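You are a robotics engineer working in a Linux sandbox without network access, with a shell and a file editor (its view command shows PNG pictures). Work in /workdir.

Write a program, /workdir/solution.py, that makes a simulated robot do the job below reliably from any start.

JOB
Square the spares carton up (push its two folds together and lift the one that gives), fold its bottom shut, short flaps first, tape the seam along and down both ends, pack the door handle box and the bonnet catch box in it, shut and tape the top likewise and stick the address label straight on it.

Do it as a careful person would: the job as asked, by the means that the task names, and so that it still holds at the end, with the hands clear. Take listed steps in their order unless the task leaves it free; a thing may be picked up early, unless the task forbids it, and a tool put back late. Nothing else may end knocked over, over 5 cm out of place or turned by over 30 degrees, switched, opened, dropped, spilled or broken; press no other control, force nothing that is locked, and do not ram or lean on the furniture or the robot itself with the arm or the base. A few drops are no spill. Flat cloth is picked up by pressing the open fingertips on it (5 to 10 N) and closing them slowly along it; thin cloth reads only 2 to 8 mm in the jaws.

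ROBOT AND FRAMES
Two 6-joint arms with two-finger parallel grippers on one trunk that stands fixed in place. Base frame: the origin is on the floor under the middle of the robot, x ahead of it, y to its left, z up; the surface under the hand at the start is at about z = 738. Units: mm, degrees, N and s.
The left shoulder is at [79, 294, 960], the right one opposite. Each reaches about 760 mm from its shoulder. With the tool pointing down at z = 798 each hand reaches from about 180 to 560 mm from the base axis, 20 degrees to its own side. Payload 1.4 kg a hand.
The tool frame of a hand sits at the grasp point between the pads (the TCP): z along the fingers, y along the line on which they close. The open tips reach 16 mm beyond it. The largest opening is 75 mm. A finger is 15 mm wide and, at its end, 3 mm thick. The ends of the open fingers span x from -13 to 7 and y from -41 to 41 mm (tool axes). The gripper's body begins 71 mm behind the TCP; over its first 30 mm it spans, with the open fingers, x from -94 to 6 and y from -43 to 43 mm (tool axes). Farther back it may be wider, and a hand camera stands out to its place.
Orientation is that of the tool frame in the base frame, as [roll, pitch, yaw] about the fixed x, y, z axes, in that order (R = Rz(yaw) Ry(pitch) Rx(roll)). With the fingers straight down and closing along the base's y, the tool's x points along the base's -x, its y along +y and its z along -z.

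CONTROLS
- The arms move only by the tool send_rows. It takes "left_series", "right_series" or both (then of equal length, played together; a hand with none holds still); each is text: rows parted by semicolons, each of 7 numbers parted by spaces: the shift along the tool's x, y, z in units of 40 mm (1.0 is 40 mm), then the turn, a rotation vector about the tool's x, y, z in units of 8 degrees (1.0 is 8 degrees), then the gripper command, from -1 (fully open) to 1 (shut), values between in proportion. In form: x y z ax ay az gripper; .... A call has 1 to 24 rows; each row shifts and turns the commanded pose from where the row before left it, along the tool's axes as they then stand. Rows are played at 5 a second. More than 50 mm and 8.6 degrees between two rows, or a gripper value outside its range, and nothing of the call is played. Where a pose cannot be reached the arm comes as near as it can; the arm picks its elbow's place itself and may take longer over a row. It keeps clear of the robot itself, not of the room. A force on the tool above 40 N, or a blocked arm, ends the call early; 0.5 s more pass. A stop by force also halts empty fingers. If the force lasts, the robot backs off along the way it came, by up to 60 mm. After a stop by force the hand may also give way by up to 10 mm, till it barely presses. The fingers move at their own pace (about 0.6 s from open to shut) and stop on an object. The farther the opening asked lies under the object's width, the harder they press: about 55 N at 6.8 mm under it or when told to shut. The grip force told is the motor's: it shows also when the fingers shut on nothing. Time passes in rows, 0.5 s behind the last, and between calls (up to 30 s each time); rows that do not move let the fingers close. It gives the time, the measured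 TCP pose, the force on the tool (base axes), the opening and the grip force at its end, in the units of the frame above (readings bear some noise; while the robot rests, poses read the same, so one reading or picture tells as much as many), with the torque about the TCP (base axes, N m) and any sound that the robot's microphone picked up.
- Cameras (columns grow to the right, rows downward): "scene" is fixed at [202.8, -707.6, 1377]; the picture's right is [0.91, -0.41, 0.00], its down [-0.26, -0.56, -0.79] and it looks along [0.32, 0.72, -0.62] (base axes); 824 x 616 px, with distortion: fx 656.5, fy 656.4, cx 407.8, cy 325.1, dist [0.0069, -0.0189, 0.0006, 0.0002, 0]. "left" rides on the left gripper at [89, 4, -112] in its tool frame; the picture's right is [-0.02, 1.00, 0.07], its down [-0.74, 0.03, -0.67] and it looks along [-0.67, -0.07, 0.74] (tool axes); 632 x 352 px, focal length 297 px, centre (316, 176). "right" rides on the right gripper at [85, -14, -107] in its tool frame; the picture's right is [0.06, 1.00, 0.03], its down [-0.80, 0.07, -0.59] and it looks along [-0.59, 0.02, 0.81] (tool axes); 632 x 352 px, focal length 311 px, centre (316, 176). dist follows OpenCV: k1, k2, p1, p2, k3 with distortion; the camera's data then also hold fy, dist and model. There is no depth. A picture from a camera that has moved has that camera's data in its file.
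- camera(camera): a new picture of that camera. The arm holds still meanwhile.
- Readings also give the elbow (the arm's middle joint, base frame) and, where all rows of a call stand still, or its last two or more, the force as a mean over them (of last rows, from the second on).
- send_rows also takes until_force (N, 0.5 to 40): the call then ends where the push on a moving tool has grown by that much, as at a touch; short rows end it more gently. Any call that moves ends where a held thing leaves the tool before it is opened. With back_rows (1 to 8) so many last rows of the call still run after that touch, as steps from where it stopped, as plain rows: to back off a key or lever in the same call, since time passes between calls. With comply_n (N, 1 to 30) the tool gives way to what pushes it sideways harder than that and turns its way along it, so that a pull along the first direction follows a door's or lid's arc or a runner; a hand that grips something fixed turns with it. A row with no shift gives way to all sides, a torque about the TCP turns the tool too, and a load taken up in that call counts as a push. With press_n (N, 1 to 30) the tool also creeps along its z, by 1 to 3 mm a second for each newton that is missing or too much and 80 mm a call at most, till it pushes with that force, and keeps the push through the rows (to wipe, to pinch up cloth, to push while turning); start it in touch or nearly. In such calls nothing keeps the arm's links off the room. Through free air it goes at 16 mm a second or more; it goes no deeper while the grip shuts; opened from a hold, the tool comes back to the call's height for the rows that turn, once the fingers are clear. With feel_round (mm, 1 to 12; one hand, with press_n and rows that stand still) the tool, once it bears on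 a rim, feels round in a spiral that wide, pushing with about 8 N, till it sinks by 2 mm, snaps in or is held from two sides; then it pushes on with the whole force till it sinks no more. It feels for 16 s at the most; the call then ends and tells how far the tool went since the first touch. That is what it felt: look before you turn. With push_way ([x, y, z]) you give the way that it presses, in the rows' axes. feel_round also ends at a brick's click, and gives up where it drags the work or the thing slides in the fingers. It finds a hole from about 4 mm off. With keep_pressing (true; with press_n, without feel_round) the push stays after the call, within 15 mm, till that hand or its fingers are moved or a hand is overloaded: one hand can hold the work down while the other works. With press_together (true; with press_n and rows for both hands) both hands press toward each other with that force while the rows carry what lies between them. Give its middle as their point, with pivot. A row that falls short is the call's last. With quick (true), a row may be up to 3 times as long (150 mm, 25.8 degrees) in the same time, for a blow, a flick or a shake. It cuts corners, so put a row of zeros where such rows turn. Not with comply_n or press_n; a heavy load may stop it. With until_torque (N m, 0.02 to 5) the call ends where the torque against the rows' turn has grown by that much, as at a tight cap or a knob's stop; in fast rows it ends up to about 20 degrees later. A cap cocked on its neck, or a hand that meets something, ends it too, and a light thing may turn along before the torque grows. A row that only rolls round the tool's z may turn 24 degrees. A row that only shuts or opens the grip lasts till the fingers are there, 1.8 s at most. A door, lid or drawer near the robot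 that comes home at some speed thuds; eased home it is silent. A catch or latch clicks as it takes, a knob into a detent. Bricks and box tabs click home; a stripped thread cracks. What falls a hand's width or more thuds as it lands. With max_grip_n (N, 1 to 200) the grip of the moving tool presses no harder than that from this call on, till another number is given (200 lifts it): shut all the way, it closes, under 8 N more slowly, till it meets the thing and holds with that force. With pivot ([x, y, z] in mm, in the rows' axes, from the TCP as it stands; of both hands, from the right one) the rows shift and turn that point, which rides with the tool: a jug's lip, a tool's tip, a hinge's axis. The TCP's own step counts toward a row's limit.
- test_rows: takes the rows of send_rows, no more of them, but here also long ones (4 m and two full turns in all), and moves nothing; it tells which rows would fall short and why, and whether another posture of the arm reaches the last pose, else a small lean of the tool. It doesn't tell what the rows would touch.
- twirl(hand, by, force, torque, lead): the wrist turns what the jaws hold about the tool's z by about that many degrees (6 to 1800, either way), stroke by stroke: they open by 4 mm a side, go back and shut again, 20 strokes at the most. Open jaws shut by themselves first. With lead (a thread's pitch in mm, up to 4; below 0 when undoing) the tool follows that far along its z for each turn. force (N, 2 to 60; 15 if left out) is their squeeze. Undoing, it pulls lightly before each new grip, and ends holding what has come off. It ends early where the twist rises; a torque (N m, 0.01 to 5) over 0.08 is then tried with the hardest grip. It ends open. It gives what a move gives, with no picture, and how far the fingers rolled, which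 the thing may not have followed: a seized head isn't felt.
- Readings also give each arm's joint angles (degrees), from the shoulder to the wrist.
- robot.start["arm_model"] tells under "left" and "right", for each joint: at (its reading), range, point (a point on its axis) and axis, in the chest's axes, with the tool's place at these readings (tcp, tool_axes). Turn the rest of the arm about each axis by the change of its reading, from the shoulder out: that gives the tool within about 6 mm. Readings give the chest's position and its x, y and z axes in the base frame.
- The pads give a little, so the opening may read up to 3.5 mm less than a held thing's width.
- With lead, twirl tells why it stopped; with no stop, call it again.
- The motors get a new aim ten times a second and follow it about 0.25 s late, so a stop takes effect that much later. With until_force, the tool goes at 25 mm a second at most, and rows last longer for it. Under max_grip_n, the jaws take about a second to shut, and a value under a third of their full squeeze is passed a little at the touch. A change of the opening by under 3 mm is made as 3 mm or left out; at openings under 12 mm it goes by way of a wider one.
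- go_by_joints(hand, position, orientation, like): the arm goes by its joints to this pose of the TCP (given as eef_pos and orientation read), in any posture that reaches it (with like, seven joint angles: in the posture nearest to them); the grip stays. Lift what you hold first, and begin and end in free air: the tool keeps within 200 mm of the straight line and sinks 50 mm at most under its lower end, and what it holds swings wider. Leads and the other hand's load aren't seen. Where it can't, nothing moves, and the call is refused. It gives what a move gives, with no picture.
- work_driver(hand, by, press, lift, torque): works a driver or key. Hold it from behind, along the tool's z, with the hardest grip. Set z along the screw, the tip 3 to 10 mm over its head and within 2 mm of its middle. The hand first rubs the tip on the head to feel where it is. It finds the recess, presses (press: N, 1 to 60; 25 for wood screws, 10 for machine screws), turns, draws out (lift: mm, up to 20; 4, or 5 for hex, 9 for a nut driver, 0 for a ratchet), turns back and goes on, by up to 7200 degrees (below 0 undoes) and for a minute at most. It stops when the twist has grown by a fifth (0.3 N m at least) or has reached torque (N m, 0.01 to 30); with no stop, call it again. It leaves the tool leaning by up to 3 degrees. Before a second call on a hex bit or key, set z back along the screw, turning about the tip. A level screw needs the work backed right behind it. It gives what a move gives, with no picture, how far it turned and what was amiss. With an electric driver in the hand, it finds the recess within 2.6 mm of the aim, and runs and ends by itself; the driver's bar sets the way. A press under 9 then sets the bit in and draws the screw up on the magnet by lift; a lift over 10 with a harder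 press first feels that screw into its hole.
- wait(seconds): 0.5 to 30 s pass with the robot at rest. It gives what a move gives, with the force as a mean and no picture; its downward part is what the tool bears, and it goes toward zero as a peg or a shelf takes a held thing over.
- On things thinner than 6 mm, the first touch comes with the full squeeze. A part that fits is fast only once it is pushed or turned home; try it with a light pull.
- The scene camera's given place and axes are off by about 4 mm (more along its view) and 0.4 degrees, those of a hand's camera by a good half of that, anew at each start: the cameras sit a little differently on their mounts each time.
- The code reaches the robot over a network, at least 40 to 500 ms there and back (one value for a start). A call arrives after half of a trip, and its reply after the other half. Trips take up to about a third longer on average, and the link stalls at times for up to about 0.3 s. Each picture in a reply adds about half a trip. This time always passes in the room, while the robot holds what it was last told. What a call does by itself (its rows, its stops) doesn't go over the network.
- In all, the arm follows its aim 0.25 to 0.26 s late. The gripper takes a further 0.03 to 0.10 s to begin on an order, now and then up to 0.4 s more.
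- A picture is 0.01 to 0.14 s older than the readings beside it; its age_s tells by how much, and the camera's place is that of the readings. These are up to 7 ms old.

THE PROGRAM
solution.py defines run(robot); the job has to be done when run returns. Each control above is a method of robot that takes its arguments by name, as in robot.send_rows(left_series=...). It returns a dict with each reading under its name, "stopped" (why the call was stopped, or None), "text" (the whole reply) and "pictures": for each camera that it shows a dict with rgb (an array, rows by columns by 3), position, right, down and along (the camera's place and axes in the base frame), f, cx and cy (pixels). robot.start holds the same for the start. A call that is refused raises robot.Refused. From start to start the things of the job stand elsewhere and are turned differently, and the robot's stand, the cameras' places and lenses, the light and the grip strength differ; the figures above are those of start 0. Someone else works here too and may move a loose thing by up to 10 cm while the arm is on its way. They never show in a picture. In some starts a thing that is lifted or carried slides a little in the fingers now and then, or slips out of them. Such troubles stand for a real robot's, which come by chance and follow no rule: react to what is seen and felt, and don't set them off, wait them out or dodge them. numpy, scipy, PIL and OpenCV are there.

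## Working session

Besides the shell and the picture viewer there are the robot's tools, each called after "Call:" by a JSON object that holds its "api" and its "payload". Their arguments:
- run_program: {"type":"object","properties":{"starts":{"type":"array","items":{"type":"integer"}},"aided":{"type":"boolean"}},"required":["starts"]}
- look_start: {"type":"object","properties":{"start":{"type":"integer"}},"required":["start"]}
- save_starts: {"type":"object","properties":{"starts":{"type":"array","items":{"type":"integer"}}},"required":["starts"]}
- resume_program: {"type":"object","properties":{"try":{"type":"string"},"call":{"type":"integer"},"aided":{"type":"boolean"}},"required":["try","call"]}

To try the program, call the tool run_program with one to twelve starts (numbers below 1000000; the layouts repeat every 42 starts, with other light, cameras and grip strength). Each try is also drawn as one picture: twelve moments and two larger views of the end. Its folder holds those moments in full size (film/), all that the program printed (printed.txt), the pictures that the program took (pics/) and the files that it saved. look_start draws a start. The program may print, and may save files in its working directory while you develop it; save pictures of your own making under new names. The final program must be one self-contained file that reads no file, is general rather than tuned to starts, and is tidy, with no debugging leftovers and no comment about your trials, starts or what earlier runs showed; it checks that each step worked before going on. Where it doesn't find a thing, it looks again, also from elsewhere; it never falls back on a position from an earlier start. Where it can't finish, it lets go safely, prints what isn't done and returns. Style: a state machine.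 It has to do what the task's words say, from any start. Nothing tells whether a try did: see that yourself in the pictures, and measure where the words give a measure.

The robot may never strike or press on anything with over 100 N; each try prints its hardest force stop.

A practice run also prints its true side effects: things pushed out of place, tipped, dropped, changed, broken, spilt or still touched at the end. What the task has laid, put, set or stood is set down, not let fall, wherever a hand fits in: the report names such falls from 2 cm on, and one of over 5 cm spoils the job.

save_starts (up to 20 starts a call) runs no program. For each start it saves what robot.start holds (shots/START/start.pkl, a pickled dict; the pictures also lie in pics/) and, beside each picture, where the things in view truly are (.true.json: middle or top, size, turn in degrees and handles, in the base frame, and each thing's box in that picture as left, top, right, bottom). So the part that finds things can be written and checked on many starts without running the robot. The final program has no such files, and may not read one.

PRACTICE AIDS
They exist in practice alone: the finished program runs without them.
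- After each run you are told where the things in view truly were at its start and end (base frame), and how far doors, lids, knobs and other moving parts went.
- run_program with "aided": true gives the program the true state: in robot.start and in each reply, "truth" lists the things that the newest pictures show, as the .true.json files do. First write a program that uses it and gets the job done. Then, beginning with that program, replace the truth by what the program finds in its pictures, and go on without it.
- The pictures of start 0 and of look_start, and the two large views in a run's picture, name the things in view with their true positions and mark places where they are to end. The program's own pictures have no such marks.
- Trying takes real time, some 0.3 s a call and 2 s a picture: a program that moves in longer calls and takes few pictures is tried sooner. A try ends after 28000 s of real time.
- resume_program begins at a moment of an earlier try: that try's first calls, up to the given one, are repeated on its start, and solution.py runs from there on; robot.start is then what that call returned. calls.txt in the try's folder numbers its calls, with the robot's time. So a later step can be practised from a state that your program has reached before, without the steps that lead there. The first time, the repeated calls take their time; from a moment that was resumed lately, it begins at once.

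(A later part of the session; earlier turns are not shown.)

```bash
cd /workdir && cat src/job.py | sed -n 1,560p
```

```text
# ---------------------------------------------------------------- looking and handling

HOME = {"left": vec(-50, -5, 95, 80, 0, 0), "right": vec(36, -18, 108, 80, 0, 0)}
REST = {"left": vec(-35, -38, 108, 80, 0, 0), "right": vec(-5, -38, 108, 80, 0, 0)}
FOLDED = vec(0, -55, 112, 82, 0, 0)
UNSEEN_ROOM = [block(np.eye(4), (0, -1500, 0), (1500, 1500, 855)),
               block(level(158, 321, 0, -38), (0, 0, 0), (1500, 900, 2500)),
               block(np.eye(4), (520, -1500, 0), (1500, 1500, 1040)),
               block(np.eye(4), (290, -1500, 0), (1500, -400, 1040))]
SURVEY = {"left": [(330, 170), (560, 100), (420, -130)],
          "right": [(300, 250), (560, 100), (420, -130), (450, -560), (190, -520)]}
# Where the carton best stands (x, y, yaws) for each piece of work, and the ground that it then takes.
STANDS = {"short": (378, -70, (-83, -77, -89)), "long": (385, -70, (-41, -48, -34)),
          "tape": (412, -100, (-43,)), "turn": (400, -85, (-55, -63, -47))}
GROUND = dict.fromkeys(STANDS, ((-122, -92, 0), (122, 92, 100))) | {"turn": ((-118, -170, 0), (118, 135, 100))}


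def spread_out(postures, count):
    """Picks postures that differ most, in the order of a short round trip."""
    scaled = postures / postures.std(0)
    distance = np.linalg.norm(scaled[:, None] - scaled, axis=-1)
    picked = [0]
    while len(picked) < count:
        picked.append(distance[picked].min(0).argmax())
    trip = [picked.pop()]
    while picked:
        trip.append(min(picked, key=lambda i: np.linalg.norm(postures[i] - postures[trip[-1]])))
        picked.remove(trip[-1])
    return postures[trip]


def room_for(points, frames, blocks):
    """For each frame, how far the points, given in that frame, stay from the blocks."""
    return gaps_to_blocks((apply(frames, points), 0), blocks).min(-1)


def effort(start, goals):
    """A measure, in mm, of the way from a pose on the bench to each of some others."""
    turn = np.degrees(np.arccos(np.clip(goals[..., :3, 0] @ start[:3, 0], -1, 1)))
    return np.linalg.norm(goals[..., :3, 3] - start[:3, 3], axis=-1) + 2 * turn


def first_good(choices, merit, enough):
    """The first choice whose merit is enough, or else the best one."""
    merits = []
    for choice in choices:
        merits.append(merit(choice))
        if merits[-1] >= enough:
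            break
    return choices[np.argmax(merits)]


def nearer_hand(thing):
    return min(HANDS, key=lambda hand: np.linalg.norm(BASE[hand] - thing.middle))


def clear_of(at):
    """Where a hand comes from and goes back to: over a grip, or behind it if one finger is below the other."""
    return np.where(np.abs(at[..., 2:3, 1:2]) > 0.6, at @ pose(-65 * Z), pose(65 * Z) @ at)


def from_above(frames, grips):
    """For each frame and grip, the poses over the grip and at it."""
    at = frames[..., None, :, :] @ grips
    return np.stack([clear_of(at), at], -3)


class Worker:
    """Knows where the things are, and handles them."""

    def __init__(self, robot):
        self.rig = Rig(robot)
        self.eyes, self.arms = Eyes(self.rig), self.rig.arms
        self.carton, self.gun, self.feeder = Carton(), Gun(), Feeder()
        self.boxes = [SmallBox("door handle box", "red", 128.0, (.346, .276)),
                      SmallBox("bonnet catch box", "blue", 84.0, (.611, .447))]
        self.bench = self.leaflet = None
        self.waiting, self.packed, self.stands = list(self.boxes), [], {}

    def things(self, *but):
        """The things that stand on the bench."""
        away = [*but, *self.packed, *[arm.thing for arm in self.arms.values()]]
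        return [thing for thing in (self.carton, self.gun, self.feeder, self.leaflet, *self.boxes)
                if thing not in away]

    def blocks(self, *but):
        return [part for thing in self.things(*but) for part in thing.blocks()]

    def room(self, *but):
        return self.bench.blocks() + self.blocks(*but) if self.leaflet else UNSEEN_ROOM

    def rest(self, hand):
        self.rig.travel(hand, link_frames(hand, REST[hand])[-1], self.room())

    def travel(self, hand, goal):
        """If the hand finds no free way, first the other hand and then this one go to rest."""
        for mover in (other_hand(hand), hand):
            with suppress(NoRoom):
                return self.rig.travel(hand, goal, self.room())
            if not self.arms[mover].busy:
                with suppress(NoRoom):
                    self.rest(mover)
        return self.rig.travel(hand, goal, self.room())

    def plan(self, hand, make, options, but=(), **demands):
        """The best of a hand's ways; the things named in but may be touched."""
        return make(*self.rig.choose(hand, make, options, self.room(*but), **demands))

    def best_room(self, hand, make, options, blocks, opening=0, other=None):
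        """The most room that any of a hand's ways has."""
        ways = np.array([poses_of(make(*option)) for option in itertools.product(*options)])
        return self.rig.rate(hand, ways, blocks, opening, other=other).max()

    def plan_both(self, make, options, cost, thing=None, hands=HANDS):
        """The best ways of the hands at the carton or another thing."""
        ways, other = {}, None
        for hand in hands:
            ways[hand] = self.plan(hand, partial(make, hand), options, [thing or self.carton],
                                   cost=partial(cost, hand), other=other)
            other = shunned(arm_balls(hand, joints_for(hand, poses_of(ways[hand]))[0], 0))
        return ways

    def begin(self, ways, **openings):
        self.rig.jaws(**dict.fromkeys(ways, 0) | openings)
        for hand in set(HANDS) - set(ways):
            if not self.arms[hand].busy:
                self.rest(hand)
        for hand, way in ways.items():
            self.travel(hand, way[0])
        for hand, way in ways.items():
            if apart(self.arms[hand].aim, poses_of(way)[0])[0] > 1:
                self.rig.travel(hand, way[0], self.room())

    def along(self, ways, first, last, step=8):
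        self.rig.follow(step, 5, **{hand: way[first:last] for hand, way in ways.items()})

    def look_over(self, thing, hands, attempt=0):
        views, turn = [], rot(Z, 55 * attempt * (-1) ** attempt)
        for hand in hands:
            toward = unit((BASE[hand] - thing.middle) * (1, 1, 0))
            place = thing.middle + Z * (330 + 25 * attempt) + turn @ toward * thing.stand_off
            place[0] = max(place[0], 200)
            with suppress(NoRoom):
                views += self.eyes.look_at(hand, thing.middle, place, self.room(),
                                           turn @ thing.frame[:3, 0] * (thing is self.gun))
        return views + (self.eyes.look("scene") if thing is self.carton or attempt else [])

    def find_in(self, views, thing, reach=170):
        alike = [other for other in self.things() if other.name != thing.name
                 and (other is self.gun or other is self.feeder and not isinstance(thing, Carton))]
        return thing.follow([view.without(alike) for view in views], self.bench, reach,
                            self.bench.beyond() + [part for other in alike for part in other.blocks()])

    def scan(self, hand):
        """Takes pictures of all of the bench that a hand can look at."""
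        views = []
        for x, y in SURVEY[hand]:
            target = vec(x, y, 760)
            place = target + 370 * Z + 150 * unit(BASE[hand] - target) * (x > 200)
            with suppress(NoRoom):
                views += self.eyes.look_at(hand, target, place, self.room())
        return views

    def locate(self, thing, hands=HANDS):
        """Looks where a thing is now; if it is not seen, it looks again from elsewhere."""
        for attempt, reach in enumerate((170, 250, 500, 700)):
            views = self.look_over(thing, hands, attempt)
            if attempt == 3:
                views += self.scan(hands[-1])
            if views and self.find_in(views, thing, reach):
                return views
        raise Trouble(f"the {thing.name} was not found")

    def find_any_way(self, views, thing, reach):
        """Finds a thing of which it is not known on which face it lies."""
        found = [guess for guess in thing.guesses() if views and self.find_in(views, guess, reach)]
        if found:
            vars(thing).update(vars(max(found, key=lambda guess: guess.evidence(views))))
        return bool(found)

    def locate_either_way(self):
        views = self.look_over(self.carton, HANDS)
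        return views if self.find_any_way(views, self.carton, 250) else self.locate(self.carton)

    def locate_fallen(self, thing):
        """Looks from several sides where a thing has come to rest, and on which face."""
        views, found = [], False
        for attempt in range(3):
            views += self.look_over(thing, [nearer_hand(thing)], attempt)
            if attempt == 1 and not found:
                views += self.scan("right") + self.scan("left")
            shown = [view.without([self.leaflet] + [self.carton] * (thing is self.gun)) for view in views]
            found = self.find_any_way(shown, thing, 250 if found else 700)
        if not found:
            raise Trouble(f"the {thing.name} was not found")

    def pick(self, hand, thing, grip, views, squeeze=None):
        """Takes a thing that the views have just shown, after a last look from above it. Where
        that look fails in the hand's own shadow, the views have to show the same place twice."""
        rig, seen_at = self.rig, thing.frame
        self.begin({hand: [shifted(seen_at @ grip, 65 * Z)]}, **{hand: min(thing.girth + 26, 75)})
        rig.settle(hand)
        last, now, doubted, thing.doubted = self.eyes.look(hand), copy.copy(thing), thing.doubted, None
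        now.fit(last)
        if now.likeness(last) > now.sure and effort(seen_at, now.frame) < 30:
            self.find_in(views + last, thing)
        elif doubted is None or effort(doubted, seen_at) > 15:
            thing.doubted = seen_at
            raise Trouble(f"the {thing.name} is no longer where it was")
        self.close_on(hand, thing, grip, squeeze or thing.squeeze)
        if self.arms[hand].holds:
            rig.go(8, **{hand: shifted(thing.frame @ grip, 60 * Z)})
        if not self.arms[hand].holds:
            raise Trouble(f"the {thing.name} is not in the jaws as it should be")

    def close_on(self, hand, thing, grip, squeeze):
        """Shuts the jaws on a thing, and again a little higher if they meet something too wide."""
        rig, arm = self.rig, self.arms[hand]
        opening = arm.opening
        for higher in (0, 7):
            if higher:
                rig.jaws(**{hand: opening})
            rig.go(10, **{hand: thing.frame @ grip @ pose(-higher * Z)})
            rig.settle(hand)
            for _ in range(2):
                rig.jaws(squeeze, **{hand: 0})
            if arm.width < thing.girth + 6:
                break
        arm.take(thing, grip)

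    def put_down(self, hand, goal):
        rig, arm = self.rig, self.arms[hand]
        thing, at = arm.thing, goal @ arm.grip
        if apart(arm.aim, at)[0] > 30:
            self.travel(hand, shifted(clear_of(at), -5 * Z))
        rig.go(10, **{hand: shifted(at, 15 * Z)})
        rig.settle(hand)
        arm.point = apply(inv(arm.grip), thing.balance)
        rig.go(5, **{hand: (at, -Z * thing.weight)})
        thing.put(goal)
        thing.fallen = False
        arm.take(None)
        arm.push = NO_PUSH
        rig.jaws(**{hand: min(thing.girth + 20, 75)})
        with suppress(NoRoom):
            rig.go(12, **{hand: clear_of(at)})

    def grip_room(self, hand, thing, frames, grips):
        """The room that each grip has on the thing in each frame."""
        opening = min(thing.girth + 26, 75)
        pads = [(-3, side * (opening / 2 + 2), -4, 3) for side in EITHER]
        return self.rig.rate(hand, from_above(frames, grips), self.room(thing), opening, pads)

    def carry(self, thing, hands, grips, goals, views, least=-3):
        """Carries a thing to the first of the goals that a hand can take it to, by a grip
        that has more than the least room."""
        choices = []
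        for hand in hands if len(goals) else ():
            here = self.grip_room(hand, thing, thing.frame, grips)
            usable = grips[here > min(6, max(here.max() - 1, least))]
            if len(usable):
                rooms = np.minimum(self.grip_room(hand, thing, np.array(goals), usable), 10)
                for first in np.flatnonzero(rooms.max(1) > 2)[:1]:
                    best = rooms[first].argmax()
                    choices.append((first, hand, usable[best], np.array(goals)[rooms[:, best] > 2]))
        if choices:
            _, hand, grip, goals = min(choices)
            self.pick(hand, thing, grip, views)
            for goal in goals[::1 + len(goals) // 4]:
                with suppress(NoRoom):
                    return self.put_down(hand, goal)
            raise Trouble(f"the {thing.name} could not be set down")
        raise NoRoom(f"no hand can carry the {thing.name} to a free place")

    def drag(self, thing, tracks, **presses):
        """Draws a thing by fingertips that press on it, each along its track."""
        ways = self.plan_both(lambda hand, *option: dragging_way(hand, tracks[hand], presses[hand], *option),
                              DRAGGING, dragging_cost, thing, tracks)
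        self.begin(ways)
        self.along(ways, 1, -2)
        self.rig.steer({hand: way[-3] for hand, way in ways.items()}, NO_PUSH)
        self.along(ways, -2, None)

    def draw_nearer(self, thing, grips, hands=HANDS):
        """Draws a thing by a fingertip a short way toward where it can be gripped."""
        def cost(goal):
            return np.abs(apply(inv(goal), thing.middle)) @ (2, 1, 0) + 2 * max(goal[0, 3] - 580, 0)

        span = vec(*range(-240, 241, 20))
        goals = self.bench.places(thing.x + span, thing.y + span, [thing.yaw])
        goals = goals[(room_for(thing.outline(), goals, self.bench.beyond()) > 10) & (effort(thing.frame, goals) > 30)]
        gripped = np.max([self.grip_room(hand, thing, goals, grips).max(1) for hand in hands], 0) > 14
        first = nearer_hand(thing)
        for goal in sorted(goals[gripped], key=cost):
            gaps = room_for(thing.outline(), np.linspace(thing.frame, goal, 12), self.blocks(thing))
            toward = unit(goal[:3, 3] - thing.frame[:3, 3])
            hooks = thing.hooks(-toward @ thing.frame[:3, :3]) if gaps.min() >= min(8, gaps[0] - 2) else ()
            hooks = [hook for hook in hooks if room_for(hook[0][None], thing.frame, self.blocks(thing)) > 12]
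            for (hook, press), hand in itertools.product(hooks, (first, other_hand(first))):
                with suppress(NoRoom):
                    self.drag(thing, {hand: [apply(thing.frame, hook) + far * toward for far in (0, 55)]},
                              **{hand: press})
                    return thing.put(shifted(thing.frame, 40 * toward))
        raise NoRoom(f"the {thing.name} is out of reach")

    def park(self, box, zones, packer):
        """Puts a box outside some zones, if it can be where the hand that is to pack it can take it."""
        with_fingers = patch(-box.size / 2 - 20 * Y, box.size / 2 + 20 * Y)
        grips = box_grips(box, (0, 8, 15, 22, 30, 45), (0, 18, -18), (0, 12, -12))
        goals = self.bench.places(range(200, 720, 20), range(-200, 420, 20), range(0, 360, 20))
        goals = goals[room_for(box.outline(), goals, zones + self.bench.beyond()) > 8]
        goals = goals[room_for(with_fingers, goals, self.blocks(box)) > 8]
        handy = self.grip_room(packer, box, goals, box_grips(box)).max(1) > 12
        for _ in range(7):
            views = self.locate(box, [nearer_hand(box)])
            places = goals[np.argsort(effort(box.frame, goals) - 1000 * handy)]
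            with suppress(NoRoom):
                return self.carry(box, HANDS, grips, places, views, 5)
            try:
                self.draw_nearer(box, grips)
            except NoRoom:
                return self.carry(box, HANDS, grips, places, views, -1)
        raise Trouble(f"the {box.name} could not be moved")

    def gun_sweep(self, top, grip):
        """The balls of the right arm and the gun on their way down the carton's near end."""
        arm = copy.copy(self.arms["right"])
        arm.take(self.gun, grip)
        return arm.sweeps(taping_way(top, grip, TAPE_DOWN[::4] + TAPE_CUT + TAPE_LEAVE))

    def stand_for(self, work, movable=()):
        """Where the carton is to stand for some work; it keeps to the right of things yet to be moved."""
        def room(frame):
            blocks = self.room(self.carton, *movable)
            inside = apply(inv(self.bench.frame), frame[:3, 3])[0] - 88
            least = 9 + min(inside, room_for(patch(*GROUND[work]), frame, self.blocks(self.carton, *movable)))
            for carton in (Carton.standing(frame, 0), Carton.standing(frame, 90)):
                if least > -5:
                    least = min(least, *[self.best_room(*move, blocks) for move in moves_of(work, carton)])
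                if least > -5 and work == "tape":
                    least = min(least, self.best_room("left", partial(steadying_way, carton.top), PRESSING,
                                                      blocks, 0, self.gun_sweep(carton.top, TAPING_GRIP)))
            return least

        x, y, yaws = STANDS[work]
        liked = self.bench.at(x, y - 60 * bool(movable), yaws[0])
        frames = sorted(self.bench.places(range(x - 15, x + 61, 15), range(y - 120, y + 21, 20), yaws),
                        key=partial(effort, liked))
        if apart(liked, self.carton.frame)[0] < 45 and min(yaws) - 3 < self.carton.yaw < max(yaws) + 3:
            frames.insert(0, self.carton.frame)
        return first_good(frames, room, 9)

    def room_to_slide(self, goal):
        return min(self.best_room(hand, partial(sliding_way, self.carton, goal, hand), SLIDING,
                                  self.room(self.carton)) for hand in HANDS)

    def slide(self, goal):
        """Slides the standing carton between the fingertips, and looks where it has got to."""
        carton = self.carton
        for _ in range(4):
            if effort(carton.frame, goal) < 20:
                return
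            stop = first_good([blend(carton.frame, goal, part) for part in (1, .5, .3)], self.room_to_slide, 5)
            ways = self.plan_both(partial(sliding_way, carton, stop), SLIDING,
                                  lambda hand, side, tilt, lean: abs(abs(lean) - 25) / 3 + 9 * (tilt < 30))
            self.begin(ways)
            self.along(ways, 1, 4)
            self.rig.steer({hand: way[3] for hand, way in ways.items()}, stop[:3, 0])
            carton.put(stop)
            self.along(ways, 4, None)
            self.locate(carton)
        if effort(carton.frame, goal) > 35:
            raise Trouble("the carton does not slide where it should")

    def crease(self):
        """Folds the long flaps in: first the far one, which then keeps the short flaps down."""
        def make(hand, *option):
            return creasing_way(carton.hinge(sides[hand]), getattr(carton, sides[hand]), hand == "right", *option)

        carton, sides = self.carton, {"left": "back", "right": "front"}
        ways = self.plan_both(make, CREASING, lambda hand, side, lean: 0.6 * abs(lean))
        self.begin(ways)
        carton.folded.update(sides.values())
        for hand, ready in (("left", 1), ("right", 10)):
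            self.along(ways, max(ready - 2, 0), ready + 1)
            self.rig.bend(hand, ways[hand][ready:ready + 7], -carton.hinge(sides[hand])[:3, 1])
        self.rig.wait(12)
        carton.back = carton.front = 50.0
        self.along(ways, -3, None, 12)

    def gun_places(self, ways, zones=()):
        """Places for the gun, clear of the work and of some zones, where the right hand has room
        for one of some ways that are given in the gun's frame. The nearest come first."""
        zones = [*zones, *[block(frame, (-200, -170, 0), (200, 135, 100)) for frame in self.stands.values()]]
        goals = self.bench.places(range(180, 520, 20), range(-800, -340, 20), range(-45, 100, 5))
        goals = goals[room_for(patch((-100, -50), (130, 50)), goals, self.bench.beyond()) > 0]
        goals = goals[room_for(self.gun.outline(), goals, zones + self.blocks(self.gun)) > 12]
        goals = goals[self.room_at_gun(goals, ways).max(1) > 14]
        return sorted(goals, key=partial(effort, self.gun.frame))[:100]

    def room_at_gun(self, frames, ways):
        return np.stack([self.rig.rate("right", frames[..., None, :, :] @ way, self.room(self.gun), 48)
                         for way in ways], -1)

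    def move_gun(self, places, views):
        """Carries the gun to one of some places, or else draws it to where that may be done."""
        gun, grips = self.gun, gun_grips(self.gun)
        try:
            self.carry(gun, ["right"], grips, places, views)
        except NoRoom:
            self.draw_nearer(gun, grips[:12], ["right"])

    def flip_gun(self, views):
        """Turns over the gun that lies plate up: it swings down in a loose grip, and is laid
        down to the other side. Where there is no room for that, the gun is moved first."""
        gun, rig, arm = self.gun, self.rig, self.arms["right"]
        options = list(itertools.product(*HOISTING))
        ups = ON_BACK @ np.array([hoisting_way(*option) for option in options])
        rooms = self.room_at_gun(gun.frame[None], ups).reshape(-1, len(HOISTING[2]))
        for (side, pitch), room in zip(itertools.product(*HOISTING[:2]), rooms):
            downs = [hoisting_way(-side, 47 - pitch, lean) for lean in HOISTING[2]]
            if room.max() > 4 and (goals := self.gun_places(downs)):
                break
        else:
            return self.move_gun(self.gun_places(ups[:len(HOISTING[2])]), views)
        up = ON_BACK @ hoisting_way(side, pitch, HOISTING[2][np.minimum(room, 12).argmax()])
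        down = goals[0] @ downs[np.minimum(self.room_at_gun(goals[0][None], downs), 14).argmax()][::-1]
        self.pick("right", gun, up[1], views, 10)
        rig.follow(10, 5, right=list(gun.frame @ up[2:]))
        rig.jaws(30, right=0)
        gun.lie = 0
        gun.put(goals[0])
        arm.take(gun, gun_grip(-side, 102 - pitch, along=-122))
        self.travel("right", down[0])
        arm.take(None)
        rig.follow(8, 5, right=[(station, 2 * Z) for station in down[1:-1]])
        rig.jaws(right=48)
        rig.go(12, right=down[-1])

    def back_off(self):
        """Eases all pushes, draws the hands clear and sets down what they still hold."""
        rig = self.rig
        for hand, arm in reversed(self.arms.items()):
            if arm.thing and not arm.holds:
                below = arm.place @ inv(arm.grip)
                arm.thing.put(self.bench.at(*below[:2, 3], heading(below[:3, 0])))
                arm.thing.fallen = True
                arm.take(None)
            with suppress(Trouble):
                rig.swing(hand, [arm.read_joints + arm.offsets])
                if not arm.thing and arm.width > arm.opening + 1:
                    rig.jaws(**{hand: min(arm.width + 15, 75)})
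        for hand, arm in self.arms.items():
            ways = np.array([[shifted(arm.aim, 70 * unit(up * Z - back * arm.aim[:3, 2]))]
                             for up, back in ((0, 1), (1, 1), (1, 0))])
            room = rig.rate(hand, ways, self.room(), arm.width, arm.held,
                            self.arms[other_hand(hand)].balls())
            with suppress(Trouble):
                rig.go(10, **{hand: ways[room.argmax(), 0]})
                rig.realign(hand)
        for hand, arm in self.arms.items():
            if arm.thing:
                self.put_down(hand, arm.thing.frame)


def box_grips(box, pitches=(6, 0, 12), places=(0,), rolls=(0,)):
    return np.array([pose(along * X) @ box_grip(box, side, pitch, roll)
                     for roll, along, pitch, side in itertools.product(rolls, places, pitches, EITHER)])


# ---------------------------------------------------------------- the job

STEPS = ("square the carton", "fold the bottom", "tape the bottom", "pack the door handle box",
         "pack the bonnet catch box", "fold the top", "tape the top", "stick the label on straight",
         "put the tape gun back")
MENDING = ("recover", "fetch_gun")
GO_BACK = {"stand_up": "fold_short", "tape": "check_tape", "check_tape": "take_gun", "check_pack": "pack",
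           "arrange": "pack", "sweep": "check_pack", "peel": "make_way", "label": "check_label",
           "check_label": "make_way"}


class Job(Worker):
    """The state machine: each state does a step, checks it, and names the next state."""

    def __init__(self, robot):
        super().__init__(robot)
        self.views, self.features = [], []
        self.gun_place = self.label_hold = None
        self.movable = list(self.boxes)
        self.visits, self.done, self.failed = Counter(), set(), None

    @property
    def end(self):
        return "top" if self.packed else "bottom"

    def come_home(self):
        for hand, arm in self.arms.items():
            drawn_in = FOLDED if hand == "left" and arm.joints[0] > 0 else HOME[hand]
            arm.opening = 0
            self.rig.swing(hand, [np.r_[yaw, drawn_in[1:]] for yaw in (arm.joints[0], HOME[hand][0])]
                           + [HOME[hand]])
        return "survey"

    def look_around(self):
        """Takes pictures of the bench from many postures of each arm."""
        def keep(views):
            self.views += views
            self.features += [features_of(view) for view in views]

        rig, eyes, random = self.rig, self.eyes, self.eyes.random
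        keep(eyes.look(*CAMERAS))
        for hand in HANDS[::-1]:
            marked = [vec(500, -200, 820)]
            for view, (rays, _) in zip(self.views, self.features):
                rays = rays @ view.place[:3, :3].T
                marked += list(view.place[:3, 3] + rays * (820 - view.place[2, 3]) / rays[:, 2:])
            middle = np.median([p for p in marked if 250 < p[0] < 950 and -750 < p[1] < 300], 0)
            middle = 0.7 * middle + 0.3 * vec(400, -80, 740)
            places = random.uniform((50, -500, 980), (500, 300, 1280), (15000, 3))
            places = places[np.abs(np.linalg.norm(places - middle, axis=1) - 510) < 210]
            targets = middle + random.uniform(-70, 70, places.shape)
            for q in spread_out(eyes.viewpoints(hand, targets, places, UNSEEN_ROOM)[0], 18):
                with suppress(NoRoom):
                    rig.travel(hand, link_frames(hand, q)[-1], UNSEEN_ROOM)
                    keep(eyes.look(hand))
            keep(self.scan(hand))
            rig.travel(hand, link_frames(hand, HOME[hand])[-1], UNSEEN_ROOM)

    def survey(self):
        """Calibrates the arms and finds the bench and all that is on it."""
        def find(thing, views, **steps):
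            tried = []
            for guess in map(copy.copy, [thing] * 4):
                guess.search(views, 700, taken + tried)
                tried += guess.blocks()
                if self.bench:
                    guess.put(self.bench.at(guess.x, guess.y, guess.yaw))
                guess.refine(guess.clearest(views, 16), x=7, y=7, yaw=4, **steps)
                if (guess.likeness(guess.clearest(views, 3)) > guess.sure and guess.clear_of(taken)
                        and 0.8 < guess.size[0] / thing.size[0] < 1.25):
                    return vars(thing).update(vars(guess))
            raise Trouble(f"the {thing.name} was not found")

        self.look_around()
        spots = self.eyes.calibrate(self.views, self.features)
        views, taken, self.bench = self.views[-47:], [], None
        find(self.carton, views, z=6)
        self.bench = Bench(views, self.carton.z)
        taken += self.bench.beyond()
        for thing in (self.gun, self.feeder):
            find(thing, views, z=6)
            taken += thing.blocks()
        self.bench.level_with([self.carton, self.gun, self.feeder])
        views = [view.without([self.gun, self.feeder]) for view in views]
        for box in self.boxes:
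            find(box, views, length=8)
        self.leaflet = Leaflet(spots, self.bench)
        self.views, self.features = [], []
```

```bash
cd /workdir && cat src/job.py | sed -n 560,1126p | head -c 29500
```

```text
        self.views, self.features = [], []
        return "note_gun"

    def note_gun(self):
        """Takes a close look at how the gun lies, for it is to be put back so."""
        self.locate(self.gun, ["right"])
        self.gun_place = self.gun.frame
        return "lay_out"

    def squares_at(self, frame, margin, movable):
        """Whether the flat carton can be squared and stood up from a pose."""
        carton, room = copy.copy(self.carton), self.room(self.carton, *movable)
        carton.put(frame)
        tube = copy.copy(carton)
        tube.open_to(85)
        steps = [(hand, partial(squaring_way, carton, hand), SQUARING) for hand in HANDS]
        steps.append(("left", partial(standing_way, tube, self.stands["short"]), STANDING))
        return room_for(patch((-205, -60), (205, 60)), frame, self.bench.beyond()) > 10 and all(
            self.best_room(*step, room, 20) > margin for step in steps)

    def path_to_square(self, movable, margin):
        """The poses by which the flat carton comes to where it can be squared, if there are any."""
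        start, fixed = self.carton.frame, self.blocks(self.carton, *movable)
        if self.squares_at(start, max(margin - 9, 0), movable):
            return [start]
        goals = self.bench.places(range(380, 500, 20), range(-330, -50, 30), range(-110, -79, 10))
        for goal, bow in itertools.product(sorted(goals, key=partial(effort, start)), (0, 40, 80)):
            aside = -bow * self.bench.frame[:3, 0]
            path = [shifted(blend(start, goal, t), aside * min(1, 5 * t, 5 - 5 * t))
                    for t in np.linspace(0, 1, 16)]
            gaps = room_for(patch((-182, -127), (182, 127)), np.array(path), fixed)
            if gaps.min() >= min(10, gaps[0] - 3) and self.squares_at(goal, margin, movable):
                return path
        return None

    def lay_out(self):
        """Clears the work place and draws the flat carton to where both hands reach."""
        carton, boxes = self.carton, self.movable
        self.stands = self.stands or {work: self.stand_for(work, [*boxes, self.gun]) for work in STANDS}
        for margin, movable in itertools.product((18, 10, 4), (boxes, [*boxes, self.gun])):
            if path := self.path_to_square(movable, margin):
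                zones = [block(frame, (-182, -127, 0), (182, 127, 100)) for frame in path]
                with suppress(NoRoom):
                    if self.gun in movable:
                        places = self.gun_places(TAKING_UP, zones + [block(path[-1], (0, -100, 0), (305, 100, 100))])
                        self.carry(self.gun, ["right"], GUN_GRIPS, places, self.locate(self.gun, ["right"]))
                    break
        else:
            raise Trouble("there is no room to square the carton")
        zones += [block(path[-1], (-240, -30, 0), (240, 30, 100))]
        zones += [block(frame, *GROUND[work]) for work, frame in self.stands.items()]
        for box in sorted(boxes, key=lambda box: box.x):
            try:
                if room_for(box.outline(), box.frame, zones) < 0:
                    self.park(box, zones, "left")
            except NoRoom:
                boxes.remove(box)
                self.stands = {}
                return "lay_out"
        self.locate(carton)
        if effort(path[0], carton.frame) > 20:
            return "lay_out"
        if len(path) == 1:
            return "square"
        self.draw_flat([frame for frame in path if apart(frame, path[0])[1] < 55])
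        self.locate(carton)
        return "lay_out"

    def draw_flat(self, path):
        """Draws the flat carton through some poses, with a hand near each of two opposite edges."""
        across = rot(Z, -heading(path[len(path) // 2][:3, 0])) @ Y
        for left, right in (20, 0), (0, 0), (0, 20), (-20, -20):
            spots = {"left": rot(Z, left) @ across * (145, 95, 0) + 12 * Z,
                     "right": rot(Z, right) @ across * -95 + 13 * Z}
            with suppress(NoRoom):
                tracks = {hand: [apply(frame, spots[hand]) for frame in path] for hand in HANDS}
                self.drag(self.carton, tracks, left=4, right=5)
                return self.carton.put(path[-1])
        raise NoRoom("the hands have no room to draw the carton nearer")

    def square(self):
        """Pushes the folds together, lifts the one that gives and folds it well past square."""
        carton = self.carton
        ways = self.plan_both(
            partial(squaring_way, carton), SQUARING, lambda hand, side, tilt, twist:
            abs(tilt - (48 if hand == "left" else 39)) + abs(twist + 15 * OUTWARD[hand]) / 5)
        self.begin(ways, right=10)
        self.along(ways, 1, 2, 6)
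        self.along(ways, 2, 5, 3)
        self.along(ways, 5, 10)
        tips = [apply(arm.place, TIP) for arm in self.arms.values()]
        if carton.skew < 20 and not 312 < math.dist(*tips) < 348:
            self.rig.follow(8, 5, **{hand: [way[5][0], way[0]] for hand, way in ways.items()})
            raise Trouble("the fold did not give")
        self.along(ways, 10, OVERFOLDED)
        self.rig.wait(10)
        self.along(ways, OVERFOLDED, None, 10)
        carton.open_to(85.0)
        self.locate(carton)
        if carton.skew < 72:
            raise Trouble("the carton did not stay square")
        self.done.add("square the carton")
        return "stand_up"

    def stand_up(self):
        """Stands the lying carton up, with the end that faces the robot uppermost."""
        def room(frame):
            with self.carton_at(frame):
                return self.best_room("left", partial(standing_way, carton, goal), STANDING, self.room(carton), 40)

        carton, rig, goal = self.carton, self.rig, self.stand_for("short")
        if room(carton.frame) < -1:
            frames = self.bench.places(range(360, 500, 20), range(-260, 21, 30), (-100, -90, -80))
            frames = frames[(room_for(patch((-115, -130), (115, 130)), frames, self.blocks(carton)) > 10)
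                            & (effort(carton.frame, frames) > 25)]
            self.slide(first_good([*sorted(frames, key=partial(effort, carton.frame)), carton.frame], room, 12))
        ways = {"left": self.plan("left", partial(standing_way, carton, goal), STANDING, [carton],
                                  cost=lambda side, lean, turn: (abs(lean + 35) + turn) / 3, opening=40)}
        self.begin(ways, left=60)
        self.along(ways, 1, 2, 12)
        self.arms["left"].opening = 20
        self.along(ways, 2, 3)
        rig.jaws(left=0)
        if not 1 < self.arms["left"].width < 9:
            raise Trouble("the flap is not in the jaws")
        self.along(ways, 3, -2, 12)
        carton.lying = False
        carton.put(goal)
        rig.jaws(left=60)
        self.along(ways, -2, None, 12)
        if carton.lower:
            return "check_turn"
        self.locate_either_way()
        if carton.lying:
            raise Trouble("the carton does not stand")
        return "fold_short"

    def fold_short(self):
        """Holds the tube square by its short flaps, and folds them in so far that they stay down."""
        carton, rig = self.carton, self.rig
        self.slide(self.stand_for("short"))
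        carton.skew = 90.0
        rests = {hand: getattr(carton, hand) for hand in HANDS}
        gripping = [hand for hand in HANDS if rests[hand] <= UPRIGHT]
        first, second = sorted(HANDS, key=lambda hand: max(rests[hand], UPRIGHT))
        ways = self.plan_both(partial(folding_way, carton), FOLDING,
                              lambda hand, side, tilt, lean: tilt + abs(lean) / 3)
        self.begin(ways, **{hand: 60 if hand in gripping else FOLDING_OPENING for hand in HANDS})
        self.along(ways, 1, 3)
        carton.folded.update(HANDS)
        for hand in reversed(gripping):
            rig.jaws(**{hand: 0})
        for hand, end, between in ((first, 10, ways[first][13:]), (second, 8, ways[first][18:13:-1])):
            rig.jaws(**{hand: FOLDING_OPENING})
            rig.bend(hand, ways[hand][3:end], -carton.hinge(hand)[:3, 1])
            rig.follow(12, **{first: between})
        self.along(ways, 7, 12)
        rig.wait(14)
        self.along(ways, 12, 16, 10)
        carton.left = carton.right = 85.0
        self.locate(carton)
        if min(carton.left, carton.right) < 66:
            raise Trouble("the short flaps do not stay down")
        return "fold_long"

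    def fold_long(self):
        """Folds the long flaps in over the short ones."""
        carton, rig = self.carton, self.rig
        self.slide(self.stand_for("long"))
        if max(carton.back, carton.front) < 28 and min(carton.left, carton.right) < 58:
            return "fold_short"
        if carton.back < 28:
            hinge = carton.hinge("back")
            ways = {"left": self.plan("left", partial(tucking_way, hinge), TUCKING, [carton]),
                    "right": self.plan("right", partial(pinning_way, hinge), PINNING, [carton])}
            self.begin(ways, left=40, right=75)
            self.along(ways, 1, 2, 12)
            rig.jaws(left=0)
            carton.folded.add("back")
            rig.go(8, right=ways["right"][2])
            rig.follow(8, 4, left=ways["left"][2:5])
            rig.wait(10)
            rig.go(left=ways["left"][5])
            rig.jaws(left=40)
            rig.go(12, left=ways["left"][6], right=ways["right"][0])
            carton.back = 35.0
            self.locate(carton)
        self.crease()
        self.locate(carton)
        if min(carton.back, carton.front) < 42:
            raise Trouble("the long flaps do not stay down")
        self.done.add(f"fold the {self.end}")
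        return "take_gun"

    def take_gun(self):
        """Places the carton for taping and takes the gun up, which may have to be turned first."""
        gun = self.gun
        self.slide(self.stand_for("tape"))
        if min(self.carton.back, self.carton.front) < 33:
            return "fold_long"
        views = self.locate(gun, ["right"])
        if self.room_at_gun(gun.frame[None], TAKING_UP).max() > 4:
            self.pick("right", gun, TAPING_GRIP, views)
            return "tape"
        self.move_gun(self.gun_places(TAKING_UP), views)
        return "take_gun"

    def fetch_gun(self):
        """Lays the gun, which has fallen, on its plate again and clear of the work."""
        gun = self.gun
        if gun.lie % 180:
            self.move_gun([place @ leaning_over(gun) for place in self.gun_places(
                from_above(leaning_over(gun), gun_grips(gun)))], self.locate(gun, ["right"]))
            gun.put(self.bench.at(gun.x, gun.y, gun.yaw))
        elif gun.lie:
            self.flip_gun(self.locate(gun, ["right"]))
        else:
            self.move_gun(self.gun_places(TAKING_UP), self.locate(gun, ["right"]))
            if not gun.fallen:
                return "recover"
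        gun.fallen = True
        self.locate_fallen(gun)
        return "fetch_gun"

    def sight_roller(self):
        """Looks how the gun now sits in the jaws."""
        arm = self.arms["right"]
        held, arm.held = HeldGun(arm.place, arm.grip), ()
        firm = held.sight(*self.eyes.look("left"))
        arm.take(self.gun, held.grip)
        if not firm:
            raise Trouble("the tape gun has shifted in the jaws")

    def tape(self):
        """Holds the flaps shut and tapes up the far end, along the seam and down the near end."""
        carton, rig, gun_hand = self.carton, self.rig, self.arms["right"]

        def stations(path):
            return taping_way(carton.top, gun_hand.grip, path)

        self.locate(carton, ["left"])
        shut = {"left": self.plan("left", partial(shutting_way, carton.top), SHUTTING, [carton], opening=70)}
        self.begin(shut, left=70)
        rig.go(12, right=shifted(gun_hand.aim, 40 * Z))
        self.travel("right", stations(TAPE_APPROACH)[0])
        rig.settle("right")
        self.sight_roller()
        press = {"left": self.plan("left", partial(steadying_way, carton.top), PRESSING, [carton], ample=30,
                                   cost=lambda bearing, tilt, roll: tilt / 3,
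                                   other=self.gun_sweep(carton.top, gun_hand.grip))}
        self.along(shut, 1, 5)
        if self.arms["left"].lag[2] < -20:
            raise Trouble("the flaps do not shut")
        ajar, carton.back, carton.front = carton.back, 90.0, 90.0
        rig.track("right", stations(TAPE_APPROACH[1:]))
        rig.sounds = ""
        rig.track("right", stations(TAPE_START))
        carton.put(carton.frame @ pose(np.clip(5.5 - gun_hand.lag @ carton.frame[:3, 0], -9, 9) * X))
        rig.track("right", stations(TAPE_UP))
        for hop in (18, 22, 26):
            rig.track("right", stations([(106, hop, 84, 0.2), (99, 12.5, 85, 2)]))
            if gun_hand.lag @ carton.frame[:3, 0] > -4:
                break
        rig.track("right", stations(TAPE_ON))
        if "rip" not in rig.sounds:
            carton.back = carton.front = ajar
            raise Trouble("the tape did not take")
        gun_hand.take(self.gun, pose((gun_hand.lag[2] - 2) * X) @ gun_hand.grip)
        self.along(shut, 5, None, 12)
        self.rest("left")
        rig.track("right", stations(TAPE_ALONG))
        self.begin(press)
        self.along(press, 1, None)
        rig.track("right", stations(TAPE_DOWN + TAPE_CUT))
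        rig.follow(10, 4, right=stations(TAPE_LEAVE))
        rig.follow(12, left=press["left"][::-1])
        with suppress(NoRoom):
            self.rest("left")
        self.put_down("right", self.gun.frame)
        return "check_tape"

    def check_tape(self):
        """Looks at the seam and at both ends; where tape is missing, it is taped again."""
        carton = self.carton
        views = self.locate(carton)
        if carton.back + carton.front < 144:
            return "take_gun"
        for aside, (hand, end) in itertools.product((-100, -40, -160), OUTWARD.items()):
            if not np.all(carton.tape_contrast(views)[1 + end] > 0.07):
                target, place = apply(carton.top, [(109 * end, 0, -40), (295 * end, aside, 115)])
                with suppress(NoRoom):
                    views += self.eyes.look_at(hand, target, place, self.room())
        bare = max(np.count_nonzero(contrast < 0.07) for contrast in carton.tape_contrast(views))
        if bare < 2:
            self.done.add(f"tape the {self.end}")
        elif self.visits["check_tape", len(self.packed)] < 4:
            raise Trouble("the tape does not cover the seam")
        return "make_way" if self.packed else "turn"

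    def turn(self):
        """Turns the carton over on to its taped bottom."""
        carton = self.carton
        self.slide(self.stand_for("turn"))
        aside = min(10 + 11 * self.visits["turn", 0], 54)
        ways = self.plan_both(partial(turning_way, carton, aside), CLAMPING, clamping_cost)
        self.begin(ways)
        self.along(ways, 1, 8)
        self.rig.wait(2)
        self.along(ways, 8, None)
        carton.put(carton.frame @ pose(30 * Y))
        return "check_turn"

    def feel_top(self, height):
        """Presses a fingertip down from a height over the carton, and tells at which it stops."""
        make = partial(dragging_way, "left", [apply(self.carton.frame, vec(0, 22, height))], 6)
        ways = {"left": self.plan("left", make, DRAGGING, [self.carton],
                                  cost=lambda pitch, roll: abs(pitch - 10) + abs(roll))}
        self.begin(ways)
        self.rig.settle("left")
        self.along(ways, 1, 3)
        sunk = self.arms["left"].lag[2]
        self.along(ways, 3, None)
        return height - sunk

    def check_turn(self):
        """Feels which way up the carton has come down, for its outline is much the same each way."""
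        carton = self.carton
        carton.lying = False
        carton.set_flaps(upper=0.0, lower=90)
        self.locate(carton)
        if self.feel_top(183) > 177:
            carton.set_flaps(upper=90.0, lower=0)
            self.locate(carton)
            return "turn"
        if self.feel_top(160) > 153:
            carton.lying = True
            carton.put(carton.frame @ pose(45 * Y))
            self.locate(carton)
            return "stand_up"
        return "pack"

    def free_stands(self, xs, ys, yaws):
        """Those of some places to which the carton can be slid, the nearest first."""
        carton, frames = self.carton, self.bench.places(xs, ys, yaws)
        frames = frames[(room_for(patch((-120, -90), (120, 90)), frames, self.blocks(carton)) > 0)
                        & (room_for(patch((-85, -55), (85, 55)), frames, self.bench.beyond()) > 0)]
        return [frame for frame in sorted(frames, key=partial(effort, carton.frame))
                if self.room_to_slide(frame) > 7]

    @contextmanager
    def carton_at(self, frame):
        """For planning, takes the carton to stand elsewhere."""
        true_frame = self.carton.frame
        self.carton.put(frame)
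        yield
        self.carton.put(true_frame)

    def room_to_pack(self, frame, hand):
        """The room that a hand has to take the next box and pack it, with the carton in a frame."""
        box = self.waiting[0]
        with self.carton_at(frame):
            room = self.grip_room(hand, box, box.frame, box_grips(box)).max() - 2
            if room < 2:
                return room
            return min(room, self.best_room(hand, partial(packing_way, self.carton, box, not self.packed), PACKING,
                                            self.room(self.carton), box.girth) - 5)

    def arrange(self):
        """Slides the carton to where a hand can pack the next box, or else moves the box too."""
        carton = self.carton
        frames = self.free_stands(range(350, 441, 30), range(-230, 11, 40), (-50, -75)) + [carton.frame]
        choice = first_good(list(itertools.product(frames, HANDS)), lambda choice: self.room_to_pack(*choice), 10)
        if self.room_to_pack(*choice) > 5 and effort(carton.frame, choice[0]) > 20:
            self.slide(choice[0])
            return "pack"
        self.slide(min(frames, key=lambda frame: max(frame[1, 3], -215)))
        try:
            self.park(self.waiting[0], [block(carton.frame, (-160, -90, 0), (160, 90, 100))], "right")
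        except NoRoom:
            self.waiting.reverse()
        return "pack"

    def pack(self):
        """Puts the next box into the carton."""
        carton, rig, box = self.carton, self.rig, self.waiting[0]
        views, grips = self.locate(box, [nearer_hand(box)]), box_grips(box)
        if carton.contains(box):
            return "check_pack"
        hand = max(HANDS, key=partial(self.room_to_pack, carton.frame))
        if self.room_to_pack(carton.frame, hand) < 2:
            return "arrange"
        way = self.plan(hand, partial(packing_way, carton, box, not self.packed), PACKING, [carton], opening=box.girth,
                        cost=lambda end, pitch, lean: (pitch + abs(lean)) / 3)
        grip = first_good(grips, lambda grip: self.grip_room(hand, box, box.frame, grip[None])[0], 7)
        self.pick(hand, box, grip, views)
        self.travel(hand, way[0])
        rig.settle(hand)
        rig.follow(10, 5, **{hand: way[1:-1] + [(way[-1], -3.5 * Z)]})
        if self.arms[hand].lag[2] < -22:
            raise Trouble(f"the {box.name} does not go down into the carton")
        box.put(way[-1] @ inv(self.arms[hand].grip))
        box.fallen = False
        self.arms[hand].take(None)
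        self.arms[hand].push = -2 * Z
        rig.jaws(**{hand: self.arms[hand].width + 10})
        rig.follow(12, 5, **{hand: way[::-1]})
        return "check_pack"

    def check_pack(self):
        """Looks whether the box lies in the carton."""
        carton, box = self.carton, self.waiting[0]
        if not any(self.find_in([view], box) and carton.contains(box) for view in self.locate(carton)[:-1]):
            box.fallen = True
            raise Trouble(f"the {box.name} is not seen in the carton")
        if box.fallen and not self.packed and apply(inv(carton.frame) @ box.frame, box.outline())[:, 1].min() < 12:
            return "sweep"
        self.packed.append(self.waiting.pop(0))
        self.done.add(f"pack the {box.name}")
        return "pack" if self.waiting else "fold_short"

    def sweep(self):
        """Pushes the first box, which has fallen into the carton, aside to make room for the second."""
        carton, box = self.carton, self.waiting[0]
        make, box.fallen = partial(sweeping_way, carton, box), False
        hand = max(HANDS, key=lambda hand: self.best_room(hand, make, PACKING, self.room(carton)))
        ways = {hand: self.plan(hand, make, PACKING, [carton], cost=lambda end, pitch, lean: (pitch + abs(lean)) / 3)}
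        self.begin(ways)
        self.rig.settle(hand)
        self.along(ways, 1, None, 10)
        return "check_pack"

    def label_way(self, side, pitch, slant):
        return (peeling_way(self.feeder, label_grip(side, pitch, slant))
                + labelling_way(self.carton.top, side, slant))

    def label_room(self):
        return self.room(self.feeder) + Thing.blocks(self.feeder)

    def make_way(self):
        """Slides the carton to where it lets the left hand come at the label nearly level."""
        def merit(frame):
            with self.carton_at(frame):
                return self.best_room("left", self.label_way, (EITHER, (14, 22), PEELING[2]),
                                      self.label_room())

        self.carton.set_flaps(upper=90.0, lower=90)
        self.locate(self.feeder, ["left"])
        frames = self.free_stands((380, 410, 440), range(-230, -100, 40), (-75, -58, -41))
        self.slide(first_good([self.carton.frame, *frames], merit, 7))
        return "peel"

    def peel(self):
        """Peels the label off the feeder. It may be too thin to show in the jaws' opening."""
        rig, arm = self.rig, self.arms["left"]
        self.carton.set_flaps(upper=90.0, lower=90)
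        self.rest("right")
        self.locate(self.feeder, ["left"])
        rig.jaws(left=0)
        empty = arm.width
        self.label_hold = rig.choose("left", self.label_way, PEELING, self.label_room(), ample=7,
                                     cost=lambda side, pitch, slant: pitch + abs(slant) / 3)
        way = self.label_way(*self.label_hold)
        self.begin({"left": way}, left=32)
        rig.go(8, left=way[1])
        rig.settle("left")
        rig.follow(4, left=way[2:4])
        rig.jaws(left=0)
        rig.follow(6, left=way[4:8])
        arm.held, self.feeder.loaded = [(0, 0, 16, 5), (0, 0, 60, 45), (0, 0, 100, 45)], False
        self.travel("left", way[8])
        if arm.width < empty + 0.05 and any(map(self.feeder.shows_label, self.eyes.look("scene"))):
            arm.held, self.feeder.loaded = (), True
            raise Trouble("the label is still on the feeder")
        return "label"

    def label(self):
        """Lays the label along the seam and presses it on."""
        carton, rig, arm = self.carton, self.rig, self.arms["left"]
        way = self.label_way(*self.label_hold)
        self.travel("left", way[8])
        arm.held = arm.held[:1]
        rig.settle("left")
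        rig.follow(5, left=way[9:11])
        for along in (40, 0, -45):
            dab = {"right": self.plan("right", partial(pressing_way, carton.top, (along, 35), 8),
                                      PRESSING, [carton], other=arm.balls(), ample=20)}
            self.begin(dab)
            self.along(dab, 1, None)
            if along > 0:
                rig.jaws(left=10)
                arm.take(None)
                rig.go(5, left=way[11])
                self.rest("left")
            rig.follow(12, right=dab["right"][::-1])
        return "check_label"

    def check_label(self):
        """Looks whether the label lies straight on its flap."""
        label = Label()
        self.rest("right")
        views = self.locate(self.carton)
        label.put(self.carton.top @ pose(36 * Y))
        aim = label.frame
        label.fit(views)
        if label.likeness(views) < 0.4 or apart(aim, label.frame)[0] > 35:
            raise Trouble("the label is not on the carton")
        if apart(aim, label.frame)[1] < 10:
            self.done.add("stick the label on straight")
        return "clear"

    def clear(self):
        """Puts the gun back as it was found and takes the hands away."""
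        views = self.locate(self.gun, ["right"])
        far, turned = apart(self.gun_place, self.gun.frame)
        if far > 30 or turned > 15:
            places = [blend(self.gun_place, self.gun.frame, part) for part in (0, 0.1, 0.2)]
            self.carry(self.gun, ["right"], GUN_GRIPS, places, views)
            return "clear"
        self.done.add("put the tape gun back")
        for hand in HANDS:
            self.rest(hand)
        return None

    def recover(self):
        """Gets clear after a trouble, and finds from the carton's state where to go on."""
        self.back_off()
        if self.gun_place is None:
            return self.failed
        for thing in self.things():
            if thing.fallen:
                self.locate_fallen(thing)
        if self.gun.fallen:
            self.locate_either_way()
            return "fetch_gun"
        if self.failed in ("turn", "check_turn") or self.failed == "stand_up" and self.carton.lower:
            return "check_turn"
        self.locate_either_way()
        if self.carton.lying:
            return "lay_out" if self.carton.skew < 20 else "square" if self.carton.skew < 72 else "stand_up"
        return "label" if self.arms["left"].busy else GO_BACK.get(self.failed, self.failed)

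    def give_up(self):
        for move in (self.back_off, *[partial(self.rest, hand) for hand in HANDS]):
            with suppress(Exception):
                move()

    def run(self):
        state = "come_home"
        while state:
            self.visits[state, len(self.packed)] += 1
            if self.visits[state, len(self.packed)] > (25 if state in MENDING else 10):
                state = "give_up"
            try:
                state = self.step(state)
            except Exception as trouble:
                print(f"{state}: {trouble}")
                self.failed = self.failed if state in MENDING else state
                state = "recover"
        undone = [step for step in STEPS if step not in self.done]
        print("Not done: " + "; ".join(undone) if undone else "The carton is packed, taped and labelled.")

    def step(self, state):
        return getattr(self, state)()


def run(robot):
    Job(robot).run()
```

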